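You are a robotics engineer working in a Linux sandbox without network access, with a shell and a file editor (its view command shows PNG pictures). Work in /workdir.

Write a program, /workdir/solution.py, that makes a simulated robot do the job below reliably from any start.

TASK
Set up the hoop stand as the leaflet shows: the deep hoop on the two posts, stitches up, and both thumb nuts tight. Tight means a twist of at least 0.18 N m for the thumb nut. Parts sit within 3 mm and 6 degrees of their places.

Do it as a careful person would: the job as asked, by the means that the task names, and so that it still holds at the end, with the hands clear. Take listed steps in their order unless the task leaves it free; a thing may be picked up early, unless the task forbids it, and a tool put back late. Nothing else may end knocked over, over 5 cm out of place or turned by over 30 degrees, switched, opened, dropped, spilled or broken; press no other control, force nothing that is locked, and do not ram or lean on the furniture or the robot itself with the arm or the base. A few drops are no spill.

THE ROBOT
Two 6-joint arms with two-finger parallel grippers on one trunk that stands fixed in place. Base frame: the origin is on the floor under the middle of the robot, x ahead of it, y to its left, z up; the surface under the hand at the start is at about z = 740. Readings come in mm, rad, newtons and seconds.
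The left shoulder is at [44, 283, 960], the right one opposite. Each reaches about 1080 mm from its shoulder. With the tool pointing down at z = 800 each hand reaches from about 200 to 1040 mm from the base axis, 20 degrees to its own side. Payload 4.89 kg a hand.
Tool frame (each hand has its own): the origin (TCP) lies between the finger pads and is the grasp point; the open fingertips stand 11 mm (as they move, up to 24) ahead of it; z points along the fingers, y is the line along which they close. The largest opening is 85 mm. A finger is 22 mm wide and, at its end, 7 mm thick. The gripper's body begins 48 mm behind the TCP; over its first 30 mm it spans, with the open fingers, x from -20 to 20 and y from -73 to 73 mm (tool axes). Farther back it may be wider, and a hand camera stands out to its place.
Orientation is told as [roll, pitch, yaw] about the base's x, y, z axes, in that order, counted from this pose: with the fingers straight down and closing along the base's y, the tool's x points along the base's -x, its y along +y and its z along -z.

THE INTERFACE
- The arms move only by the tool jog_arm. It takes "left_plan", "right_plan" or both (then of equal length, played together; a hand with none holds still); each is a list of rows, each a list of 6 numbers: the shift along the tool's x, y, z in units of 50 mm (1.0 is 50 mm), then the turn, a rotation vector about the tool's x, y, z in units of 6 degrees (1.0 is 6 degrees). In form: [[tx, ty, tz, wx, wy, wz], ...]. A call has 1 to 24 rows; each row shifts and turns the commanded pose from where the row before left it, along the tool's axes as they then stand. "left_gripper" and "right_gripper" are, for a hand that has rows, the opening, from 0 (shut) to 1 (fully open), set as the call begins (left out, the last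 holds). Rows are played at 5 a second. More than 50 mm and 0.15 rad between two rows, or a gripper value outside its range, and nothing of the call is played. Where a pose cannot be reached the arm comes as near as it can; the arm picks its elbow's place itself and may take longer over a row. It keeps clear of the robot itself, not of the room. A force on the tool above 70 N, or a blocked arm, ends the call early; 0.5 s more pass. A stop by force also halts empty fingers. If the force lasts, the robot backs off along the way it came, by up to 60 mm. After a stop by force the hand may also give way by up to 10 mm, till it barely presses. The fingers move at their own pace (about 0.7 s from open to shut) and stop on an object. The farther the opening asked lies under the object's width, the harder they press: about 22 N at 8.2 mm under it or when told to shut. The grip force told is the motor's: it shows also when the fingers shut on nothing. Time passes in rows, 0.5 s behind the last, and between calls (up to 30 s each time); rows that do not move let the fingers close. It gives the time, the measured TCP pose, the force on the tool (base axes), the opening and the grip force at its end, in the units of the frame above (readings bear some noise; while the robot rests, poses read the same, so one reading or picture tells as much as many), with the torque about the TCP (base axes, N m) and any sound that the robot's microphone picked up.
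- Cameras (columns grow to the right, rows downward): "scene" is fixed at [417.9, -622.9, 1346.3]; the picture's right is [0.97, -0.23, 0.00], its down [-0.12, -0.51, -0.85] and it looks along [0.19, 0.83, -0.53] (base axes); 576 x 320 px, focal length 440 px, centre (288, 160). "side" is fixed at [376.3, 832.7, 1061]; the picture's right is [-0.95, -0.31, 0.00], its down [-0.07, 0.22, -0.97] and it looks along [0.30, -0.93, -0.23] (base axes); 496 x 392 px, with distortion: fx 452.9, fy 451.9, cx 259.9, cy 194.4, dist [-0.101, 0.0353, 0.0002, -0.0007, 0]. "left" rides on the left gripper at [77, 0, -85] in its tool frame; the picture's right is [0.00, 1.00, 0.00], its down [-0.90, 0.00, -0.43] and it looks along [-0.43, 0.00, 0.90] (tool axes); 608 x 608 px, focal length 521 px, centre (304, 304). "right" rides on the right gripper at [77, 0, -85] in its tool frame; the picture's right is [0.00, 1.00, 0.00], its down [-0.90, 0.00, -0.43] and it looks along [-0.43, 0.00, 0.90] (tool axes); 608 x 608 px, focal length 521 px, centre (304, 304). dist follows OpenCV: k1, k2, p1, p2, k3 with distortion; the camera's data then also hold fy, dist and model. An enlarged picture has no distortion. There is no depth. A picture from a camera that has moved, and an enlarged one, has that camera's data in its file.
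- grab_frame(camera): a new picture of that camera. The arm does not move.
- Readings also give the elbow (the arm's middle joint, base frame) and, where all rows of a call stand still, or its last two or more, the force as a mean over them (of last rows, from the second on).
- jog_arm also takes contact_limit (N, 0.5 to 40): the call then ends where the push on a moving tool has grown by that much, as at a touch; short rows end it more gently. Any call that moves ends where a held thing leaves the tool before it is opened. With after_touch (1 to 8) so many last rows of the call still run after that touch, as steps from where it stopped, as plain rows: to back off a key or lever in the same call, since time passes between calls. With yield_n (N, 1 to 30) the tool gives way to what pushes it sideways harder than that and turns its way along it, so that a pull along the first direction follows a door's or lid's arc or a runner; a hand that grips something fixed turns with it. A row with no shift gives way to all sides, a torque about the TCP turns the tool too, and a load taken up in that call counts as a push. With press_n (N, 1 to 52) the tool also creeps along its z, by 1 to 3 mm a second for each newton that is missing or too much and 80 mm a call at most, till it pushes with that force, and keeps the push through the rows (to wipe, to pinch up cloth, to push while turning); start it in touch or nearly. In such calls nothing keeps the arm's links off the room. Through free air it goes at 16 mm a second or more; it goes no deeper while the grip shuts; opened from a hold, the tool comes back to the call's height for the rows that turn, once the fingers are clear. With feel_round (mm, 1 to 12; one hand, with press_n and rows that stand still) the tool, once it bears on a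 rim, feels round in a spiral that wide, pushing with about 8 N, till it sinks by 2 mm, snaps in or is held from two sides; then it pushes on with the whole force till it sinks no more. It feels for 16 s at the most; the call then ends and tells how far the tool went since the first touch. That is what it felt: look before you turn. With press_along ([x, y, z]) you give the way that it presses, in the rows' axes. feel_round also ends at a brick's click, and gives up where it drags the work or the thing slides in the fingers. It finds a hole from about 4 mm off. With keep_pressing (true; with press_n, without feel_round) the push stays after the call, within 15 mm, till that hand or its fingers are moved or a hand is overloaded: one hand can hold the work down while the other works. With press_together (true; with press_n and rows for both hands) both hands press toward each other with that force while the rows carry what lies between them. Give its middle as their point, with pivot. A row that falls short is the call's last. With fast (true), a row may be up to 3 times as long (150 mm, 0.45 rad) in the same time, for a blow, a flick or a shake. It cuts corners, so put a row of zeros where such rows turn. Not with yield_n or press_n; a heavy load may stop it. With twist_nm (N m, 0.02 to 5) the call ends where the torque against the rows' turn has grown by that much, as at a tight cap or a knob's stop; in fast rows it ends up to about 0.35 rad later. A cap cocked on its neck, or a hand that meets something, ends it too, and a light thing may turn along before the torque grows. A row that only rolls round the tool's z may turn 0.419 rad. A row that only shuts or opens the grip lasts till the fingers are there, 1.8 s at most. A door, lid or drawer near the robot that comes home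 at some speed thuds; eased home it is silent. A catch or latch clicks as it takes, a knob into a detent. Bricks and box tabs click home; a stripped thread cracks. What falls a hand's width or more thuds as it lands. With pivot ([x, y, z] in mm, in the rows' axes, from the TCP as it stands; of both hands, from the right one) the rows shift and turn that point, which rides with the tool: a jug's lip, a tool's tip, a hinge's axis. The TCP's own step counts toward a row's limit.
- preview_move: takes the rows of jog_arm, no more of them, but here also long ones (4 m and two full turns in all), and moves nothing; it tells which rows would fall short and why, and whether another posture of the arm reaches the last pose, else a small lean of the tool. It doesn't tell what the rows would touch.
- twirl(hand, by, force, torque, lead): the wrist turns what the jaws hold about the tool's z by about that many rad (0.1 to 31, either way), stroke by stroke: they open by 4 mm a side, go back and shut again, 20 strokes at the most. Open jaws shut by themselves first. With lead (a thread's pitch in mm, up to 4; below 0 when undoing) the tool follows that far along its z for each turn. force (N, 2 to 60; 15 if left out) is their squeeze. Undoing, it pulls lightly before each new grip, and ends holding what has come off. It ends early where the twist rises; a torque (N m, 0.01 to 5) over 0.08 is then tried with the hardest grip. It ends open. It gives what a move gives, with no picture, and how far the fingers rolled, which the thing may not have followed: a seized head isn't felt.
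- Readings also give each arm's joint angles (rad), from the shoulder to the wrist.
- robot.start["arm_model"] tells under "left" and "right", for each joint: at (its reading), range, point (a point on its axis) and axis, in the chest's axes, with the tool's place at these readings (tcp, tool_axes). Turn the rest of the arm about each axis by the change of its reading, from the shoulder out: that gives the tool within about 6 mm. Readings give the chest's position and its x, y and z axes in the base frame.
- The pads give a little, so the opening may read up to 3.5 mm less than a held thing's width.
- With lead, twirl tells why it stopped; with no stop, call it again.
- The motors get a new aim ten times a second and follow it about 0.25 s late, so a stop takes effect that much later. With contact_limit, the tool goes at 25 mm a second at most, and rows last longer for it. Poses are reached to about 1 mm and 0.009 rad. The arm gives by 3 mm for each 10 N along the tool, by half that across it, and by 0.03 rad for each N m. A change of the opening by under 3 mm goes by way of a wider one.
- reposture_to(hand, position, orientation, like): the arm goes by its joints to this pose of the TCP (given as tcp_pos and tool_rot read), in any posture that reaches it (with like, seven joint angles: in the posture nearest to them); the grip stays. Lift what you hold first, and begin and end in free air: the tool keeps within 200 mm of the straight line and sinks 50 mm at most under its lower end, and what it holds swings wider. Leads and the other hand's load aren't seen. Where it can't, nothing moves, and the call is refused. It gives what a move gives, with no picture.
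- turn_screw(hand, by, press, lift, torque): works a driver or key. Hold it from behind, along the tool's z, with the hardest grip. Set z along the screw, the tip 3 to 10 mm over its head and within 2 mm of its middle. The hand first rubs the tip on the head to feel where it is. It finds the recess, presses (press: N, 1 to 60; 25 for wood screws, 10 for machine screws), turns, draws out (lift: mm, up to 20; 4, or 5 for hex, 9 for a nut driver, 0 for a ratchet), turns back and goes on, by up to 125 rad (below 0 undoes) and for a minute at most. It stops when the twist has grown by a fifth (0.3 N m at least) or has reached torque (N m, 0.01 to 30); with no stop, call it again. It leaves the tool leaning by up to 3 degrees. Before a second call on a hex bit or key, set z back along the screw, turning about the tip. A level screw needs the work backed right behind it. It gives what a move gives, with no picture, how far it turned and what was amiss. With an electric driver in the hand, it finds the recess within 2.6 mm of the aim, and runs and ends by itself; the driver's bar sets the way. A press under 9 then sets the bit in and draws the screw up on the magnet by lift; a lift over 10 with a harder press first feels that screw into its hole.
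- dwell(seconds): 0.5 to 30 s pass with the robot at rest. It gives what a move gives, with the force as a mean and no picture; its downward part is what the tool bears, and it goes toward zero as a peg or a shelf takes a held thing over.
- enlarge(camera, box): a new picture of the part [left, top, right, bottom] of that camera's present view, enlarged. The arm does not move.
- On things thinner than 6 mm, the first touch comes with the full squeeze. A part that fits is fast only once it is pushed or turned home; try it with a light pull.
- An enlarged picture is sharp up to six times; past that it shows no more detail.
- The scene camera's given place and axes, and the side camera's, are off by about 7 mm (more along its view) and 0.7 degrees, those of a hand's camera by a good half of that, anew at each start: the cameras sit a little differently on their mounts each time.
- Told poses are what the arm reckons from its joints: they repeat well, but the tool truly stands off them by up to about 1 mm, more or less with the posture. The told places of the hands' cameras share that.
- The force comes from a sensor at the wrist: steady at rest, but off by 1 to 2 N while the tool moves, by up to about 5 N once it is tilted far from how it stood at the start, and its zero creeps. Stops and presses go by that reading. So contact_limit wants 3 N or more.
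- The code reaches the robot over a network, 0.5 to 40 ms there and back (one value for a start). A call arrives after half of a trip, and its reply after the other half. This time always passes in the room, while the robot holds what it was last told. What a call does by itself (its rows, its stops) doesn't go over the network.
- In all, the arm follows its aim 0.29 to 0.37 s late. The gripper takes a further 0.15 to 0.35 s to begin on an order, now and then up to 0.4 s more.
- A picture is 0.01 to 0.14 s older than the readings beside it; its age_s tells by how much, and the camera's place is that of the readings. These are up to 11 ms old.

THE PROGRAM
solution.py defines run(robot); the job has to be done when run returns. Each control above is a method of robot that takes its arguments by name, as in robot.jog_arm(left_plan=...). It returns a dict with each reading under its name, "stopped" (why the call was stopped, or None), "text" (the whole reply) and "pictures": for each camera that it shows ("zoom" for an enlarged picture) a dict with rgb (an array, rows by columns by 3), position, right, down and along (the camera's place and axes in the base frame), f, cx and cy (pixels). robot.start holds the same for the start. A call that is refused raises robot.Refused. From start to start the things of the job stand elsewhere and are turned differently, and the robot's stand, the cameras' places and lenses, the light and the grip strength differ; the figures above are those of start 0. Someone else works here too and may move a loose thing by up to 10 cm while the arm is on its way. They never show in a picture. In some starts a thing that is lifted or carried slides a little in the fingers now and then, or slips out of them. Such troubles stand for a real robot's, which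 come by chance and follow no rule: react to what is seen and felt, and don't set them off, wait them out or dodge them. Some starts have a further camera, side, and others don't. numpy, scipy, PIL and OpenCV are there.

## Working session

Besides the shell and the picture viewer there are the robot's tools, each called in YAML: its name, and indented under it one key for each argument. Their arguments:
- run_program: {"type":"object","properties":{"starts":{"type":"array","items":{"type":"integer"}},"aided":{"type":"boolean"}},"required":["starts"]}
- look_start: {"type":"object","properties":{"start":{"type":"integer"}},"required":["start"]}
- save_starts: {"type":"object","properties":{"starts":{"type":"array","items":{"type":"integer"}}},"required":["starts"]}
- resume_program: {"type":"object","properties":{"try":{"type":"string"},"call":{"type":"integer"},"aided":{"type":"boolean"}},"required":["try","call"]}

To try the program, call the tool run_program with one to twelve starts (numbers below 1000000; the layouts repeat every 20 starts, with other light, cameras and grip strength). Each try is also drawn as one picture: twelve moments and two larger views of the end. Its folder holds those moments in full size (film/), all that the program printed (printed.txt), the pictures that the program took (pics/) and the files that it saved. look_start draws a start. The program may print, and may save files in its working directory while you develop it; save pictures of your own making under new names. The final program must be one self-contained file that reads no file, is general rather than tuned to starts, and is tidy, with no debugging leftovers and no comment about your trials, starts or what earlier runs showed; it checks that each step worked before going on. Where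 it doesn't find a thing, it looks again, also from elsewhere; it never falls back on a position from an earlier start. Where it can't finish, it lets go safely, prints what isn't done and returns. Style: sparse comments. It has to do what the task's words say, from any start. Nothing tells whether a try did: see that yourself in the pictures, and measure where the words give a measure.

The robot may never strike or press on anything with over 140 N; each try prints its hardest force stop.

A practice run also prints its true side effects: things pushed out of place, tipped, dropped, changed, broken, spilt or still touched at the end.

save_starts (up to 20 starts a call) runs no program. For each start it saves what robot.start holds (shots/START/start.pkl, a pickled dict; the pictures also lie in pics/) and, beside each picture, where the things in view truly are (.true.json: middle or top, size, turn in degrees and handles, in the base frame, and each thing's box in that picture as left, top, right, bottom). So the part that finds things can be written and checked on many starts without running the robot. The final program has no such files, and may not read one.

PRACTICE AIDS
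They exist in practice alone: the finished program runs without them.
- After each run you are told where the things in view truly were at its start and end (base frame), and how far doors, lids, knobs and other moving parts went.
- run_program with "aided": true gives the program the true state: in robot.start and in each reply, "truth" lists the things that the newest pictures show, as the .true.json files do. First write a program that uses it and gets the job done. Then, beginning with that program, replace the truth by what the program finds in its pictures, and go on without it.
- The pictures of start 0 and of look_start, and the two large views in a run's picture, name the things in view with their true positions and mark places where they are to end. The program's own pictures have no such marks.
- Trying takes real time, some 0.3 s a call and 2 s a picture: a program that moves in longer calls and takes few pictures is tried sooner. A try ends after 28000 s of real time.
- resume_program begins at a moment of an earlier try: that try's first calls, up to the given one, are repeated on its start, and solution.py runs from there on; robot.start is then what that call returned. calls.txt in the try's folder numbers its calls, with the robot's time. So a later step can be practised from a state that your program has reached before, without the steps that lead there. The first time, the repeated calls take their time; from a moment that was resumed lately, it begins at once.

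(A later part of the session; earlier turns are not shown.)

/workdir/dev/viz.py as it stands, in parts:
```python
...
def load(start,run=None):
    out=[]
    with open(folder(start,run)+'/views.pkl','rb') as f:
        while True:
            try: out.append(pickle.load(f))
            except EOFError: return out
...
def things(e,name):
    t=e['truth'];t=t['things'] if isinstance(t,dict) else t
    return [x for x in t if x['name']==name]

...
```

run_program:
  starts: [15,19,20,21]
  aided: true

```text
start 15: the program ran to its end; ended at 1185 s after 460 calls; force stops 0; side effects: none; picture: runs/019_start15/film.png
truly, at the start (base frame, mm): hoop stand base middle [694.0, 3.0, 755.0], turned -106.0 degrees; square post middle [475.0, 68.0, 803.0], turned -90.0 degrees; square post middle [475.0, 12.0, 803.0], turned -90.0 degrees; deep embroidery hoop middle [600.0, 210.0, 748.0], turned 0.0 degrees; thumb nut middle [546.0, -37.0, 747.0], turned 19.0 degrees; thumb nut middle [523.0, -109.0, 747.0], turned -74.0 degrees; notched arm middle [590.0, -219.0, 750.0], turned -180.0 degrees; notched arm middle [590.0, -277.0, 750.0], turned 180.0 degrees; bearing ring middle [465.0, -360.0, 745.0], turned -90.0 degrees; swift foot middle [635.0, -445.0, 789.0], turned -90.0 degrees; skein swift leaflet middle [884.0, -425.0, 873.0], turned -90.0 degrees; red tape gun middle [614.0, 402.0, 769.0], turned 10.0 degrees; hoop stand leaflet middle [884.0, 70.0, 873.0], turned -90.0 degrees
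truly, at the end (base frame, mm): hoop stand base middle [694.0, 3.0, 755.0], turned -106.0 degrees; square post middle [670.0, -82.0, 813.0], turned -108.0 degrees; square post middle [718.0, 88.0, 813.0], turned -108.0 degrees; deep embroidery hoop middle [689.0, 4.0, 863.0], turned 74.0 degrees; thumb nut middle [718.0, 88.0, 883.0], turned -75.0 degrees; thumb nut middle [670.0, -82.0, 883.0], turned -152.0 degrees; swift knob middle [465.0, -503.0, 752.0], turned -90.0 degrees; swift peg middle [485.0, -625.0, 786.0], turned -90.0 degrees; bearing ring middle [465.0, -430.0, 745.0], turned -90.0 degrees; swift peg middle [535.0, -625.0, 786.0], turned -90.0 degrees; brown carton right bottom flap middle [490.0, 580.0, 744.0], turned to -0.0 degrees (shut 90.0, open 0.0); bearing ring middle [465.0, -360.0, 745.0], turned -90.0 degrees; brown carton back bottom flap middle [486.0, 610.0, 751.0], turned to 0.0 degrees (shut 90.0, open 0.0); swift peg middle [585.0, -625.0, 786.0], turned -90.0 degrees; brown carton right wall middle [570.0, 580.0, 744.0], turned to 2.0 degrees (shut 90.0, open 0.0); brown carton back wall middle [570.0, 610.0, 751.0], turned to 178.0 degrees (shut 90.0, open 0.0)
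truly, parts that move: brown carton right bottom flap turns from 90 (shut) to 0 (open) degrees: -0 at the start, -0 to -0 on the way, -0 at the end; brown carton back bottom flap turns from 90 (shut) to 0 (open) degrees: 0 at the start, 0 to 0 on the way, 0 at the end; brown carton right wall turns from 90 (shut) to 0 (open) degrees: 2 at the start, 2 to 2 on the way, 2 at the end; brown carton back wall turns from 90 (shut) to 0 (open) degrees: 178 at the start, 178 to 178 on the way, 178 at the end; brown carton back top flap turns from 90 (shut) to 0 (open) degrees: 0 at the start, 0 to 0 on the way, 0 at the end; brown carton front bottom flap turns from 90 (shut) to 0 (open) degrees: 0 at the start, 0 to 0 on the way, 0 at the end; brown carton left bottom flap turns from 90 (shut) to 0 (open) degrees: 0 at the start, 0 to 0 on the way, 0 at the end; brown carton left wall turns from 90 (shut) to 0 (open) degrees: 2 at the start, 2 to 2 on the way, 2 at the end
Setback: flipped on purpose.
Setback: jog_arm was refused: row 1 steps farther than a row can; nothing moved.
Setback: the hoop is not where it was.
The hoop stand is set up.

start 19: the program ran to its end; ended at 570 s after 260 calls; force stops 0; side effects: none; picture: runs/019_start19/film.png
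truly, at the start (base frame, mm): hoop stand base middle [690.0, -64.0, 755.0], turned -106.0 degrees; square post middle [575.0, 18.0, 803.0], turned -90.0 degrees; square post middle [575.0, -38.0, 803.0], turned -90.0 degrees; deep embroidery hoop middle [719.0, 168.0, 748.0], turned 2.0 degrees; thumb nut middle [538.0, -173.0, 747.0], turned 171.0 degrees; thumb nut middle [816.0, -75.0, 747.0], turned -72.0 degrees; swift foot middle [735.0, -495.0, 789.0], turned -90.0 degrees; notched arm middle [690.0, -327.0, 750.0], turned 180.0 degrees; bearing ring middle [565.0, -410.0, 745.0], turned -90.0 degrees; bearing ring middle [565.0, -480.0, 745.0], turned -90.0 degrees; notched arm middle [690.0, -269.0, 750.0], turned -180.0 degrees; swift knob middle [565.0, -553.0, 752.0], turned -90.0 degrees; swift peg middle [685.0, -675.0, 786.0], turned -90.0 degrees; swift peg middle [635.0, -675.0, 786.0], turned -90.0 degrees; swift peg middle [735.0, -675.0, 786.0], turned -90.0 degrees; swift peg middle [585.0, -675.0, 786.0], turned -90.0 degrees
truly, at the end (base frame, mm): hoop stand base middle [690.0, -64.0, 755.0], turned -106.0 degrees; square post middle [714.0, 21.0, 813.0], turned -108.0 degrees; square post middle [667.0, -148.0, 813.0], turned 72.0 degrees; deep embroidery hoop middle [695.0, -65.0, 863.0], turned -106.0 degrees; thumb nut middle [667.0, -148.0, 883.0], turned 92.0 degrees; thumb nut middle [714.0, 21.0, 883.0], turned 88.0 degrees; bearing ring middle [565.0, -480.0, 745.0], turned -90.0 degrees; swift knob middle [565.0, -553.0, 752.0], turned -90.0 degrees; bearing ring middle [565.0, -410.0, 745.0], turned -90.0 degrees; brown carton back bottom flap middle [586.0, 560.0, 751.0], turned to 0.0 degrees (shut 90.0, open 0.0);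 swift peg middle [585.0, -675.0, 786.0], turned -90.0 degrees; swift peg middle [635.0, -675.0, 786.0], turned -90.0 degrees; brown carton back wall middle [670.0, 560.0, 751.0], turned to 178.0 degrees (shut 90.0, open 0.0); brown carton front bottom flap middle [586.0, 700.0, 742.0], turned to 0.0 degrees (shut 90.0, open 0.0); swift peg middle [685.0, -675.0, 786.0], turned -90.0 degrees; brown carton left bottom flap middle [590.0, 730.0, 748.0], turned to 0.0 degrees (shut 90.0, open 0.0)
truly, parts that move: brown carton back bottom flap turns from 90 (shut) to 0 (open) degrees: 0 at the start, 0 to 0 on the way, 0 at the end; brown carton back wall turns from 90 (shut) to 0 (open) degrees: 178 at the start, 178 to 178 on the way, 178 at the end; brown carton front bottom flap turns from 90 (shut) to 0 (open) degrees: 0 at the start, 0 to 0 on the way, 0 at the end; brown carton left bottom flap turns from 90 (shut) to 0 (open) degrees: 0 at the start, 0 to 0 on the way, 0 at the end; brown carton back top flap turns from 90 (shut) to 0 (open) degrees: 0 at the start, 0 to 0 on the way, 0 at the end
Setback: the stand is not where it was.
The hoop stand is set up.

start 20: the program ran to its end; ended at 1462 s after 568 calls; force stops 0; side effects: hs hoop on the floor; picture: runs/019_start20/film.png
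truly, at the start (base frame, mm): hoop stand base middle [733.0, 15.0, 755.0], turned -86.0 degrees; square post middle [575.0, 118.0, 803.0], turned -90.0 degrees; square post middle [575.0, 62.0, 803.0], turned -90.0 degrees; deep embroidery hoop middle [663.0, 236.0, 748.0], turned -10.0 degrees; thumb nut middle [629.0, 21.0, 747.0], turned 81.0 degrees; thumb nut middle [639.0, -48.0, 747.0], turned 84.0 degrees; red tape gun middle [714.0, 452.0, 769.0], turned 10.0 degrees; bearing ring middle [565.0, -310.0, 745.0], turned -90.0 degrees; notched arm middle [690.0, -227.0, 750.0], turned 180.0 degrees; bearing ring middle [565.0, -380.0, 745.0], turned -90.0 degrees; swift foot middle [735.0, -395.0, 789.0], turned -90.0 degrees; notched arm middle [690.0, -169.0, 750.0], turned -180.0 degrees; swift knob middle [565.0, -453.0, 752.0], turned -90.0 degrees; swift peg middle [635.0, -575.0, 786.0], turned -90.0 degrees; swift peg middle [585.0, -575.0, 786.0], turned -90.0 degrees; swift peg middle [685.0, -575.0, 786.0], turned -90.0 degrees
truly, at the end (base frame, mm): hoop stand base middle [733.0, 15.0, 755.0], turned -86.0 degrees; square post middle [740.0, -73.0, 813.0], turned -85.0 degrees; square post middle [727.0, 103.0, 813.0], turned 94.0 degrees; deep embroidery hoop middle [380.0, 114.0, 8.0], turned -43.0 degrees; thumb nut middle [626.0, 73.0, 747.0], turned 81.0 degrees; thumb nut middle [614.0, -38.0, 747.0], turned -7.0 degrees; swift peg middle [585.0, -575.0, 786.0], turned -90.0 degrees; swift knob middle [565.0, -453.0, 752.0], turned -90.0 degrees; swift peg middle [635.0, -575.0, 786.0], turned -90.0 degrees; bearing ring middle [565.0, -380.0, 745.0], turned -90.0 degrees; swift peg middle [685.0, -575.0, 786.0], turned -90.0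 degrees; bearing ring middle [565.0, -310.0, 745.0], turned -90.0 degrees; brown carton back bottom flap middle [586.0, 660.0, 751.0], turned to 0.0 degrees (shut 90.0, open 0.0); swift peg middle [735.0, -575.0, 786.0], turned -90.0 degrees; brown carton right wall middle [670.0, 630.0, 744.0], turned to 2.0 degrees (shut 90.0, open 0.0); red tape gun middle [714.0, 452.0, 769.0], turned 10.0 degrees
truly, parts that move: brown carton right wall turns from 90 (shut) to 0 (open) degrees: 2 at the start, 2 to 2 on the way, 2 at the end; brown carton right top flap turns from 90 (shut) to 0 (open) degrees: -0 at the start, -0 to -0 on the way, -0 at the end; brown carton back bottom flap turns from 90 (shut) to 0 (open) degrees: 0 at the start, 0 to 0 on the way, 0 at the end; brown carton back wall turns from 90 (shut) to 0 (open) degrees: 178 at the start, 178 to 178 on the way, 178 at the end; brown carton right bottom flap turns from 90 (shut) to 0 (open) degrees: -0 at the start, -0 to -0 on the way, -0 at the end; brown carton back top flap turns from 90 (shut) to 0 (open) degrees: 0 at the start, 0 to 0 on the way, 0 at the end
Setback: jog_arm was refused: row 1 steps farther than a row can; nothing moved.
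Setback: the thumb nut is not where it was.
Setback: a hoop was not found.
Setback: a hoop was not found.
Setback: a hoop was not found.
Setback: a hoop was not found.
Not done: a hoop is not in its place.
Not done: a thumb nut is not in its place.
Not done: a thumb nut is not in its place.

start 21: the program ran to its end; ended at 1303 s after 409 calls; force stops 0; side effects: pc gun was pushed out of place; picture: runs/019_start21/film.png
truly, at the start (base frame, mm): hoop stand base middle [551.0, -8.0, 755.0], turned 68.0 degrees; square post middle [425.0, 118.0, 803.0], turned -90.0 degrees; square post middle [425.0, 62.0, 803.0], turned -90.0 degrees; deep embroidery hoop middle [572.0, 263.0, 748.0], turned 4.0 degrees; thumb nut middle [367.0, 87.0, 747.0], turned 108.0 degrees; thumb nut middle [422.0, 190.0, 747.0], turned 24.0 degrees; notched arm middle [540.0, -227.0, 750.0], turned 180.0 degrees; notched arm middle [540.0, -169.0, 750.0], turned -180.0 degrees; skein swift leaflet middle [834.0, -375.0, 873.0], turned -90.0 degrees; red tape gun middle [564.0, 452.0, 769.0], turned 10.0 degrees; swift foot middle [585.0, -395.0, 789.0], turned -90.0 degrees; hoop stand leaflet middle [813.0, 118.0, 873.0], turned -93.0 degrees; bearing ring middle [415.0, -310.0, 745.0], turned -90.0 degrees; bearing ring middle [415.0, -380.0, 745.0], turned -90.0 degrees; swift knob middle [415.0, -453.0, 752.0], turned -90.0 degrees; swift peg middle [585.0, -575.0, 786.0], turned -90.0 degrees
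truly, at the end (base frame, mm): hoop stand base middle [551.0, -8.0, 755.0], turned 68.0 degrees; square post middle [518.0, -89.0, 813.0], turned -112.0 degrees; square post middle [585.0, 74.0, 813.0], turned 67.0 degrees; deep embroidery hoop middle [653.0, 268.0, 748.0], turned 45.0 degrees; thumb nut middle [367.0, 87.0, 747.0], turned 108.0 degrees; thumb nut middle [425.0, 184.0, 747.0], turned 20.0 degrees; swift peg middle [435.0, -575.0, 786.0], turned -90.0 degrees; swift peg middle [485.0, -575.0, 786.0], turned -90.0 degrees; swift peg middle [535.0, -575.0, 786.0], turned -90.0 degrees; swift knob middle [415.0, -453.0, 752.0], turned -90.0 degrees; red tape gun middle [515.0, 481.0, 769.0], turned 28.0 degrees; swift peg middle [585.0, -575.0, 786.0], turned -90.0 degrees; bearing ring middle [415.0, -380.0, 745.0], turned -90.0 degrees; swift foot middle [585.0, -395.0, 789.0], turned -90.0 degrees; bearing ring middle [415.0, -310.0, 745.0], turned -90.0 degrees; brown carton back top flap middle [604.0, 660.0, 751.0], turned to 0.0 degrees (shut 90.0, open 0.0)
truly, parts that move: brown carton back top flap turns from 90 (shut) to 0 (open) degrees: 0 at the start, 0 to 0 on the way, 0 at the end; brown carton right bottom flap turns from 90 (shut) to 0 (open) degrees: -0 at the start, -0 to -0 on the way, -0 at the end; brown carton back bottom flap turns from 90 (shut) to 0 (open) degrees: 0 at the start, 0 to 0 on the way, 0 at the end; brown carton back wall turns from 90 (shut) to 0 (open) degrees: 178 at the start, 178 to 178 on the way, 178 at the end; brown carton right top flap turns from 90 (shut) to 0 (open) degrees: -0 at the start, -0 to -0 on the way, -0 at the end; brown carton right wall turns from 90 (shut) to 0 (open) degrees: 2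 at the start, 2 to 2 on the way, 2 at the end
Setback: flipped on purpose.
Setback: the left hand was stopped in row 15 (left hand): the arm was blocked (forearm on something outside); the commanded pose is now the measured one.
Setback: the left hand was stopped in row 15 (left hand): the arm was blocked (forearm on something outside); the commanded pose is now the measured one.
Setback: the left hand was stopped in row 9 (left hand): the held thing left the tool; the commanded pose is now the measured one.
Setback: jog_arm was refused: row 1 steps farther than a row can; nothing moved.
Not done: a hoop is not in its place.
Not done: a thumb nut is not in its place.
Not done: a thumb nut is not in its place.
```

```bash
cd /workdir; for s in 15 19 20 21; do echo == $s; dev/lg 019_start$s 150 | grep -v -e 'take  post' -e 'take  thumb'; done; for s in 15; do awk '/^> turn_over/{c=7} c-->0' runs/019_start$s/log.txt | sed -e 's/; the commanded.*//' -e 's/, /,/g' -e "s/{'left_mean.*//" | cut -c1-200; done
```

```text
== 15
< read 00000 TRUE  (28 s)
< detour ((51.057,right,[-96.8,0,-8.8] z[0.72,0,0.7]),[597.9,222.7,740] z[0,0,1])  
> take  hoop h[599.8,205.3,755.9] r[-3.142,-0,0.002] (51.057,right,[-96.8,0,-8.8] z[0.72,0,0.7])
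> turn_over  right [597.9,222.7,740] z[0,0,1]
< read 00000 TRUE hoop [594,217,748] y0 t180 (22 s)
< strays [4 from 1421@[597,222,759]] 1421@[597,222,759] 51@[699,-216,757] 26@[616,187,939] 26@[641,-219,757] 
< identify  v37 h[594.3,223.2,756.7] r[3.141,-0.003,-3.137] [0.88 1.   0.83 0.85] lost 0 (7 s)
< detour ((51.108,right,[96.8,-0,-8.8] z[-0.72,0,0.7]),[597.9,222.7,740] z[0,0,1])  
> take  hoop h[594.2,223.1,756] r[3.142,0,-3.136] (51.108,right,[96.8,-0,-8.8] z[-0.72,0,0.7])
> turn_over  right [597.9,222.7,740] z[0,0,1]
REFUSED jog_arm jog_arm was refused: row 1 steps farther than a row can; nothing moved
!! turn_over jog_arm was refused: row 1 steps farther than a row can; nothing moved 
REFUSED jog_arm jog_arm was refused: row 1 steps farther than a row can; nothing moved
< read 11000 TRUE hoop [444,298,771] y3 t157 (17 s)
< strays [4 from 1275@[497,285,777]] 1275@[497,285,777] 61@[699,-212,759] 42@[643,-206,770] 21@[482,83,766] 
< identify  v65 h[442.1,300.2,780.2] r[-2.723,-0.18,0.049] [0.69 0.78 0.96 1.  ] lost 0 (9 s)
< detour ((47.329,left,[96.8,-0,-8.8] z[-0.72,0,0.7]),[577.9,222.7,740] z[0,0,1])  
> take  hoop h[442.1,300.2,785.1] r[-2.723,-0.18,0.049] (47.329,left,[96.8,-0,-8.8] z[-0.72,0,0.7])
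!! take the hoop is not where it was v71 h[443.2,298.6,785.1] r[-2.723,-0.18,0.045] [0.39 0.62 0.96 1.  ]
< read 11000 TRUE hoop [444,298,771] y3 t157 (17 s)
< strays [4 from 211@[433,365,784]] 211@[433,365,784] 43@[835,150,874] 47@[371,299,760] 1195@[498,289,775] 
< identify  v80 h[392.7,339.8,835.3] r[-2.059,-0.654,-2.749] [0.14 0.2  0.78 0.53] lost 1 (8 s)
< identify  v85 h[868.9,166,800.8] r[0.472,1.095,0.512] [0.2  0.68] lost 1 (8 s)
< strays [7 from 156@[633,-274,791]] 156@[633,-274,791] 1135@[484,304,780] 104@[493,-225,758] 47@[371,299,760] 336@[652,-216,768] 72@[661,368,787] (6 
< identify  v98 h[585.6,-247.3,824.1] r[1.448,0.949,-0.127] [0.14 0.25 0.51 0.98] lost 1 (9 s)
< identify  v103 h[442.2,300.6,780.5] r[2.782,0.18,-3.093] [0.9  0.95 0.95 0.99] lost 0 (10 s)
< detour ((52.062,left,[-96.8,0,-8.8] z[0.72,0,0.7]),[537.9,242.7,740] z[0,0,1])  
> take  hoop h[442.2,300.6,781.3] r[2.782,0.18,-3.093] (52.062,left,[-96.8,0,-8.8] z[0.72,0,0.7])
> turn_over  left [537.9,242.7,740] z[0,0,1]
> take  hoop h[537.9,242.7,740] (12.565,left,[-83,0,25.9])
< read 11111 TRUE  (9 s)
== 19
< read 00000 TRUE  (28 s)
!! track the stand is not where it was v28 b[689.8,-63.1,770.3] [1.   0.57 1.    nan]
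< read 00000 TRUE  (23 s)
> take  hoop h[718.9,163.1,740.1] (12.781,left,[-83,0,25.9])
< read 11111 TRUE  (7 s)
== 20
< read 00000 TRUE  (27 s)
< detour ((51.468,right,[96.8,-0,-8.8] z[-0.72,0,0.7]),[653.4,241.4,740] z[0,0,1])  
> take  hoop h[661.1,231.7,756.1] r[3.142,-0,2.974] (51.468,right,[96.8,-0,-8.8] z[-0.72,0,0.7])
> turn_over  right [653.4,241.4,740] z[0,0,1]
REFUSED jog_arm jog_arm was refused: row 1 steps farther than a row can; nothing moved
!! turn_over jog_arm was refused: row 1 steps farther than a row can; nothing moved 
REFUSED jog_arm jog_arm was refused: row 1 steps farther than a row can; nothing moved
< read 00000 TRUE  (23 s)
< strays (42@[905,214,861],92@[596,-174,760],29@[868,-48,804]) 42@[905,214,861] 92@[596,-174,760] 29@[868,-48,804] 
< identify  v37 h[877.6,150.6,863.4] r[1.571,-0,-2.256] [0.09 0.1  0.4  0.84] lost 1 (8 s)
< identify  v42 h[597.2,-190.9,689.8] r[0.253,1.339,-1.314] [0.1  0.18 0.69 1.  ] lost 1 (8 s)
< strays [5 from 40@[910,214,856]] 40@[910,214,856] 135@[589,-172,762] 23@[857,-2,774] 28@[871,-47,801] 34@[858,234,782] (6 s)
< identify  v55 h[869.6,182.8,904.2] r[-0.115,-1.571,0] [0.09 0.16 0.46 0.94] lost 1 (8 s)
< identify  v60 h[595.2,-187.8,698.5] r[-0.798,1.233,-2.501] [0.1  0.18 0.66 0.98] lost 1 (9 s)
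< detour ((8.110,left,[0,0,28.1]),[573.4,-18.6,740] z[0,0,1])  
!! take the thumb nut is not where it was v78 t[627.7,18.6,740] [ 0.  0.  0. nan]
< read 11000 TRUE  (18 s)
< strays (99@[581,96,780],50@[905,214,861],22@[595,-180,754]) 99@[581,96,780] 50@[905,214,861] 22@[595,-180,754] 
< identify  v87 h[600.4,139.2,827.4] r[1.411,0.77,-1.907] [0.08 0.09 0.69 0.85] lost 1 (8 s)
< identify  v92 h[875.3,149.2,866.2] r[-1.037,-0.282,-2.012] [0.2  0.61] lost 1 (8 s)
< strays [4 from 103@[581,98,779]] 103@[581,98,779] 34@[858,234,782] 46@[910,214,856] 58@[592,-172,765] (6 s)
< identify  v105 h[586,142.8,830.1] r[-1.487,-0.799,1.495] [0.07 0.09 0.65 0.82] lost 1 (9 s)
< identify  v110 h[839.2,298.7,837.3] r[1.83,0.793,-1.13] [0.14 0.15 0.59 0.92] lost 1 (9 s)
< detour ((8.042,left,[0,0,28.1]),[613.4,-38.6,740] z[0,0,1])  
!! fill a hoop was not found 
< read 11000 TRUE  (18 s)
< strays (46@[872,-48,795],35@[594,-179,755],46@[576,68,770]) 46@[872,-48,795] 35@[594,-179,755] 46@[576,68,770] 
< identify  v126 h[867.4,17.7,756.8] r[0.705,-1.571,0] [0.11 0.11 0.47 0.69] lost 1 (8 s)
< identify  v131 h[608,-199.3,681.9] r[-0.376,-1.009,1.933] [0.14 0.14 0.66 0.9 ] lost 1 (8 s)
< strays [7 from 79@[757,418,791]] 79@[757,418,791] 23@[857,-4,772] 40@[871,-47,798] 36@[912,214,855] 21@[582,135,767] 60@[576,71,771] (7 s)
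< identify  v144 h[684,423.3,799.6] r[-1.452,-0.535,-3.061] [0.13 0.12 0.36 0.62] lost 1 (9 s)
< identify  v149 h[832.1,-66.1,748.6] r[-1.103,0.152,-1.763] [0.12 0.12 0.48 1.  ] lost 1 (9 s)
!! fill a hoop was not found 
< read 11000 TRUE  (18 s)
< strays (54@[910,213,856],48@[624,-173,757],102@[579,93,772]) 54@[910,213,856] 48@[624,-173,757] 102@[579,93,772] 
< identify  v162 h[867.8,192,915.7] r[0.5,0.948,0.552] [0.18 0.61] lost 1 (8 s)
< identify  v167 h[679.9,-166.2,799.7] r[-1.462,0.58,-3.048] [0.18 0.16 0.63 1.  ] lost 1 (8 s)
< strays [5 from 285@[653,-168,774]] 285@[653,-168,774] 129@[754,420,793] 156@[579,90,776] 60@[911,214,855] 35@[856,236,793] (6 s)
< identify  v180 h[636.8,-150.1,802.9] r[1.421,0.588,-0.088] [0.22 0.19 0.69 0.94] lost 1 (9 s)
< identify  v185 h[805.7,439.6,819.5] r[1.486,-0.644,0.22] [0.1  0.13 0.55] lost 1 (9 s)
!! fill a hoop was not found 
< read 11000 TRUE  (18 s)
< strays (57@[870,-47,799],399@[623,-162,781],32@[578,95,770]) 57@[870,-47,799] 399@[623,-162,781] 32@[578,95,770] 
< identify  v198 h[881.4,22.1,760] r[-3.052,-1.571,-2.869] [0.12 0.17 0.41 0.74] lost 1 (8 s)
< identify  v203 h[630.3,-155.8,809.6] r[1.117,0.761,-0.225] [0.2  0.14 0.61 0.67] lost 1 (8 s)
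< strays [4 from 59@[871,-47,798]] 59@[871,-47,798] 46@[861,238,787] 309@[632,-168,768] 61@[580,90,778] (6 s)
< identify  v216 h[874.2,21,752.7] r[0.459,-1.571,0] [0.11 0.12 0.46 0.74] lost 1 (8 s)
< identify  v221 h[884,201.9,831] r[-1.647,0.986,1.692] [0.12 0.1  0.61 0.81] lost 1 (9 s)
!! fill a hoop was not found 
== 21
< read 00000 TRUE  (29 s)
< detour ((10.604,left,[-83,-0,-11.9] z[0,0,1]),[580,258.9,756])  
> take  hoop h[571.4,256.9,755.8] r[-3.142,-0,0.066] (10.604,left,[-83,-0,-11.9] z[0,0,1])
< detour ((48.403,left,[-96.8,0,-8.8] z[0.72,0,0.7]),[580,258.9,740] z[0,0,1])  
> take  hoop h[580,258.9,756] r[3.142,0,0.524] (48.403,left,[-96.8,0,-8.8] z[0.72,0,0.7])
> turn_over  left [580,258.9,740] z[0,0,1]
< read 11000 TRUE hoop [585,255,748] y30 t180 (15 s)
< strays (1657@[588,261,761],31@[506,-156,753],24@[738,-60,804]) 1657@[588,261,761] 31@[506,-156,753] 24@[738,-60,804] 
< identify  v52 h[581.3,258.9,756.9] r[3.141,0.006,0.528] [0.89 0.99 0.93 1.  ] lost 0 (8 s)
< detour ((47.697,left,[96.8,-0,-8.8] z[-0.72,0,0.7]),[580,258.9,740] z[0,0,1])  
> take  hoop h[581.2,258.9,756] r[3.142,-0,-2.613] (47.697,left,[96.8,-0,-8.8] z[-0.72,0,0.7])
!! shift the left hand was stopped in row 15 (left hand): the arm was blocked (forearm on something outside)
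< read 11000 TRUE hoop [586,256,748] y31 t180 (14 s)
< strays (1737@[588,262,764],32@[426,48,773],22@[506,-156,751]) 1737@[588,262,764] 32@[426,48,773] 22@[506,-156,751] 
< identify  v67 h[582.6,259.3,756.2] r[3.141,-0.004,-2.61] [0.91 1.   0.94 1.  ] lost 0 (7 s)
< detour ((47.701,left,[96.8,-0,-8.8] z[-0.72,0,0.7]),[580,258.9,740] z[0,0,1])  
> take  hoop h[582.6,259.2,756] r[3.142,-0,-2.61] (47.701,left,[96.8,-0,-8.8] z[-0.72,0,0.7])
!! shift the left hand was stopped in row 15 (left hand): the arm was blocked (forearm on something outside)
< read 11000 TRUE hoop [587,256,748] y30 t180 (18 s)
< strays [4 from 35@[591,237,918]] 35@[591,237,918] 1657@[587,262,760] 24@[728,-20,770] 22@[427,47,771] 
< identify  v82 h[612.9,189.2,925.5] r[1.571,-0,-1.24] [0.1  0.12 0.52 0.91] lost 1 (8 s)
< identify  v87 h[583.9,259.9,756.2] r[-3.141,-0.003,-2.615] [0.91 1.   0.94 1.  ] lost 0 (9 s)
< detour ((47.716,left,[96.8,-0,-8.8] z[-0.72,0,0.7]),[580,258.9,740] z[0,0,1])  
> take  hoop h[583.9,259.9,756] r[3.142,-0,-2.614] (47.716,left,[96.8,-0,-8.8] z[-0.72,0,0.7])
!! shift the left hand was stopped in row 9 (left hand): the held thing left the tool
< read 11000 TRUE hoop [652,268,748] y45 t180 (17 s)
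< strays [4 from 1621@[652,270,760]] 1621@[652,270,760] 36@[605,309,920] 36@[655,260,900] 24@[431,134,777] 
< identify  v102 h[647.2,270.8,756.1] r[-3.142,-0,-2.354] [0.83 1.   0.94 1.  ] lost 0 (9 s)
< detour ((49.362,left,[96.8,-0,-8.8] z[-0.72,0,0.7]),[600,278.9,740] z[0,0,1])  
> take  hoop h[647.2,270.8,756] r[-3.142,-0,-2.354] (49.362,left,[96.8,-0,-8.8] z[-0.72,0,0.7])
> turn_over  left [600,278.9,740] z[0,0,1]
REFUSED jog_arm jog_arm was refused: row 1 steps farther than a row can; nothing moved
!! turn_over jog_arm was refused: row 1 steps farther than a row can; nothing moved 
> turn_over  right [597.9,222.7,740.0] z[0.0,0.0,1.0]
  #76 jog_arm r 14 {'contact_limit': 4.0} t 223.3 [647.6,222.8,931.3] [-0.005,-0.987,0.007] F [-2.0,1.6,1.1] T [-0.2,-0.29,-0.22] w 24.1 39.8  
  #77 jog_arm r 24 {} t 228.8 [546.3,222.6,883.0] [0.0,-0.698,0.002] F [-2.6,1.4,3.0] T [-0.24,-0.52,-0.19] w 24.1 40.0  
  #78 jog_arm r 24 {} t 234.3 [499.8,222.2,775.1] [-0.002,-0.387,0.005] F [0.1,0.4,2.3] T [-0.06,-0.43,-0.01] w 24.1 40.2  
  #79 jog_arm r 8 {'contact_limit': 4.0} t 236.4 [499.4,222.2,766.5] [-0.002,-0.386,0.005] F [-1.2,0.7,2.2] T [-0.11,-0.4,-0.04] w 24.1 39.3 STOP stopped in row 8 (right hand): the force on the tool c
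  #80 jog_arm r 3 {'right_gripper': 0.47} t 238.1 [499.5,222.3,766.6] [-0.005,-0.377,0.005] F [-1.3,1.6,0.7] T [-0.23,-0.15,-0.08] w 40.4 0.0  
> survey 
> turn_over  right [597.9,222.7,740.0] z[0.0,0.0,1.0]
  #203 jog_arm r 24 {'contact_limit': 4.0} t 522.9 [386.8,204.5,892.2] [0.6,0.555,2.656] F [-2.1,-1.4,0.1] T [0.24,-0.17,0.26] w 24.1 39.6  
  #204 jog_arm r 24 {'contact_limit': 4.0} t 528.4 [387.5,205.7,887.8] [0.452,0.553,2.651] F [-1.1,-1.4,0.2] T [0.25,-0.06,0.17] w 24.1 39.4  
  #205 jog_arm r 24 {'contact_limit': 4.0} t 533.9 [387.7,206.8,883.9] [0.311,0.559,2.653] F [-1.3,-0.7,0.8] T [0.2,-0.06,0.14] w 24.1 39.5  
  #206 jog_arm r 24 {'contact_limit': 4.0} t 539.4 [388.1,208.5,880.2] [0.169,0.555,2.653] F [-2.2,0.0,-0.2] T [0.02,-0.23,0.13] w 24.1 39.6  
  #207 jog_arm r 24 {'contact_limit': 4.0} t 544.9 [388.9,210.5,876.7] [0.028,0.555,2.658] F [-1.6,0.3,0.5] T [0.0,-0.09,0.05] w 24.1 39.8  
  #208 jog_arm r 24 {'contact_limit': 4.0} t 550.4 [389.4,213.1,873.6] [-0.113,0.555,2.658] F [-2.1,1.2,0.8] T [-0.11,-0.14,-0.04] w 24.1 39.8  
> turn_over  left [537.9,242.7,740.0] z[0.0,0.0,1.0]
  #349 jog_arm l 15 {'contact_limit': 4.0} t 962.2 [582.1,266.9,932.5] [-0.005,-0.981,0.527] F [1.0,-1.6,2.0] T [0.11,0.12,0.18] w 24.1 40.0 STOP stopped in row 15 (left hand): the force on the tool c
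  #350 jog_arm l 24 {} t 967.7 [492.8,216.9,883.3] [-0.002,-0.679,0.517] F [0.5,-1.8,3.9] T [0.3,-0.17,0.11] w 24.1 39.9  {'hardest press of base,trunk or arm so far': '71 N','stops so far': 1}
  #351 jog_arm l 24 {} t 973.2 [451.3,193.0,775.9] [0.0,-0.37,0.519] F [1.1,-0.6,2.3] T [0.29,-0.24,0.03] w 24.1 40.0  {'hardest press of base,trunk or arm so far': '71 N','stops so far': 1}
  #352 jog_arm l 8 {'contact_limit': 4.0} t 975.3 [450.9,192.9,766.4] [0.0,-0.368,0.519] F [0.6,-0.6,2.0] T [0.22,-0.2,0.0] w 24.1 39.1 STOP stopped in row 8 (left hand): the force on the tool changed
  #353 jog_arm l 3 {'left_gripper': 0.47} t 977.0 [451.0,193.0,766.5] [-0.007,-0.358,0.52] F [0.6,-0.4,0.8] T [0.06,0.09,0.01] w 40.4 0.0  
< fit (12.565,left,[-83.0,0.0,25.9] z[0.0,0.0,-1.0])  
```

```bash
cd /workdir; grep -B4 -A3 -m1 '^  #.*was blocked' runs/019_start21/log.txt | sed -e 's/; the commanded.*//' -e 's/, /,/g' -e "s/{'left_mean.*//" -e 's/ T \[[^]]*\]//' -e 's/< route .* \[\[/route [[/' | cut -c1-190; grep -m1 -B1 'hardest press' runs/019_start15/log.txt | cut -c1-330;  python3 -c "
import json
for x in json.load(open('shots/1/pics/000_scene.true.json'))['things']:
    if 'gun' in x['name'] or 'leaflet' in x['name'] or 'foot' in x['name']: print(x['name'],x['centre'],x['size'],x.get('foot_top_z'))"; cd dev; python3 - <<'E'
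from viz import *
L=load(21,19);last=None
for i,e in enumerate(L):
    g=[(x['centre'],x['yaw']) for x in things(e,'red tape gun')]
    if g and g!=last: print(i,e['call'],g);last=g
E
```

```text
  #188 jog_arm l 3 {} t 490.4 [471.7,196.2,793.0] [0.002,0.797,-2.611] F [0.1,-0.8,-3.1] w 24.0 21.7  
  #189 jog_arm l 4 {} t 491.8 [532.3,195.6,793.0] [0.002,0.797,-2.609] F [-0.1,0.0,-3.7] w 24.0 22.1  
  #190 jog_arm l 24 {} t 497.3 [540.2,202.6,798.4] [0.204,0.787,-2.407] F [-0.1,-0.6,-2.9] w 24.0 21.7  
  #191 jog_arm l 24 {} t 502.8 [562.9,222.7,813.9] [0.762,0.742,-1.854] F [0.3,-1.3,-4.4] w 24.0 21.4  
  #192 jog_arm l 24 {} t 507.0 [577.8,238.1,839.4] [1.16,0.714,-1.449] F [-1.0,-1.0,-5.1] w 24.0 21.8 STOP stopped in row 15 (left hand): the arm was blocked (forearm on something outside)
!! shift the left hand was stopped in row 15 (left hand): the arm was blocked (forearm on something outside)
route [[543.0,223.0,851.0],[543.0,223.0,851.0],[498.0,210.0,805.0],[498.0,210.0,805.0]] 
  #193 jog_arm l 3 {} t 508.6 [543.0,224.2,851.2] [1.163,0.712,-1.447] F [-0.2,-0.6,-5.9] w 24.0 22.1  {'hardest press of base,trunk or arm so far': '77 N','stops so far': 1}
  #216 jog_arm r 24 {'contact_limit': 4.0} t 594.4 [390.9, 224.2, 842.8] [-1.248, 0.558, 2.656] F [-2.7, 3.4, -0.8] T [-0.19, -0.12, -0.59] w 24.1 39.6  
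  #217 jog_arm r 24 {'contact_limit': 4.0} t 599.9 [389.3, 227.0, 840.4] [-1.4, 0.557, 2.658] F [-2.8, 4.3, -0.4] T [-0.19, -0.04, -0.68] w 24.1 40.0  {'the right forearm leant on something, up to 35 N': '', 'hardest press of base, trunk or arm so far': '35 N'}
red tape gun [564.0, 452.0, 769.0] [307.0, 125.0, 58.0] [740.0, 798.0]
hoop stand leaflet [813.0, 118.0, 873.0] [420.0, 193.0, 265.0] [740.0, 1005.0]
skein swift leaflet [834.0, -375.0, 873.0] [420.0, 193.0, 265.0] [740.0, 1005.0]
swift foot [585.0, -395.0, 789.0] [124.0, 124.0, 99.0] [740.0, 839.0]
4 12 [([564.0, 452.0, 769.0], 10.0)]
```

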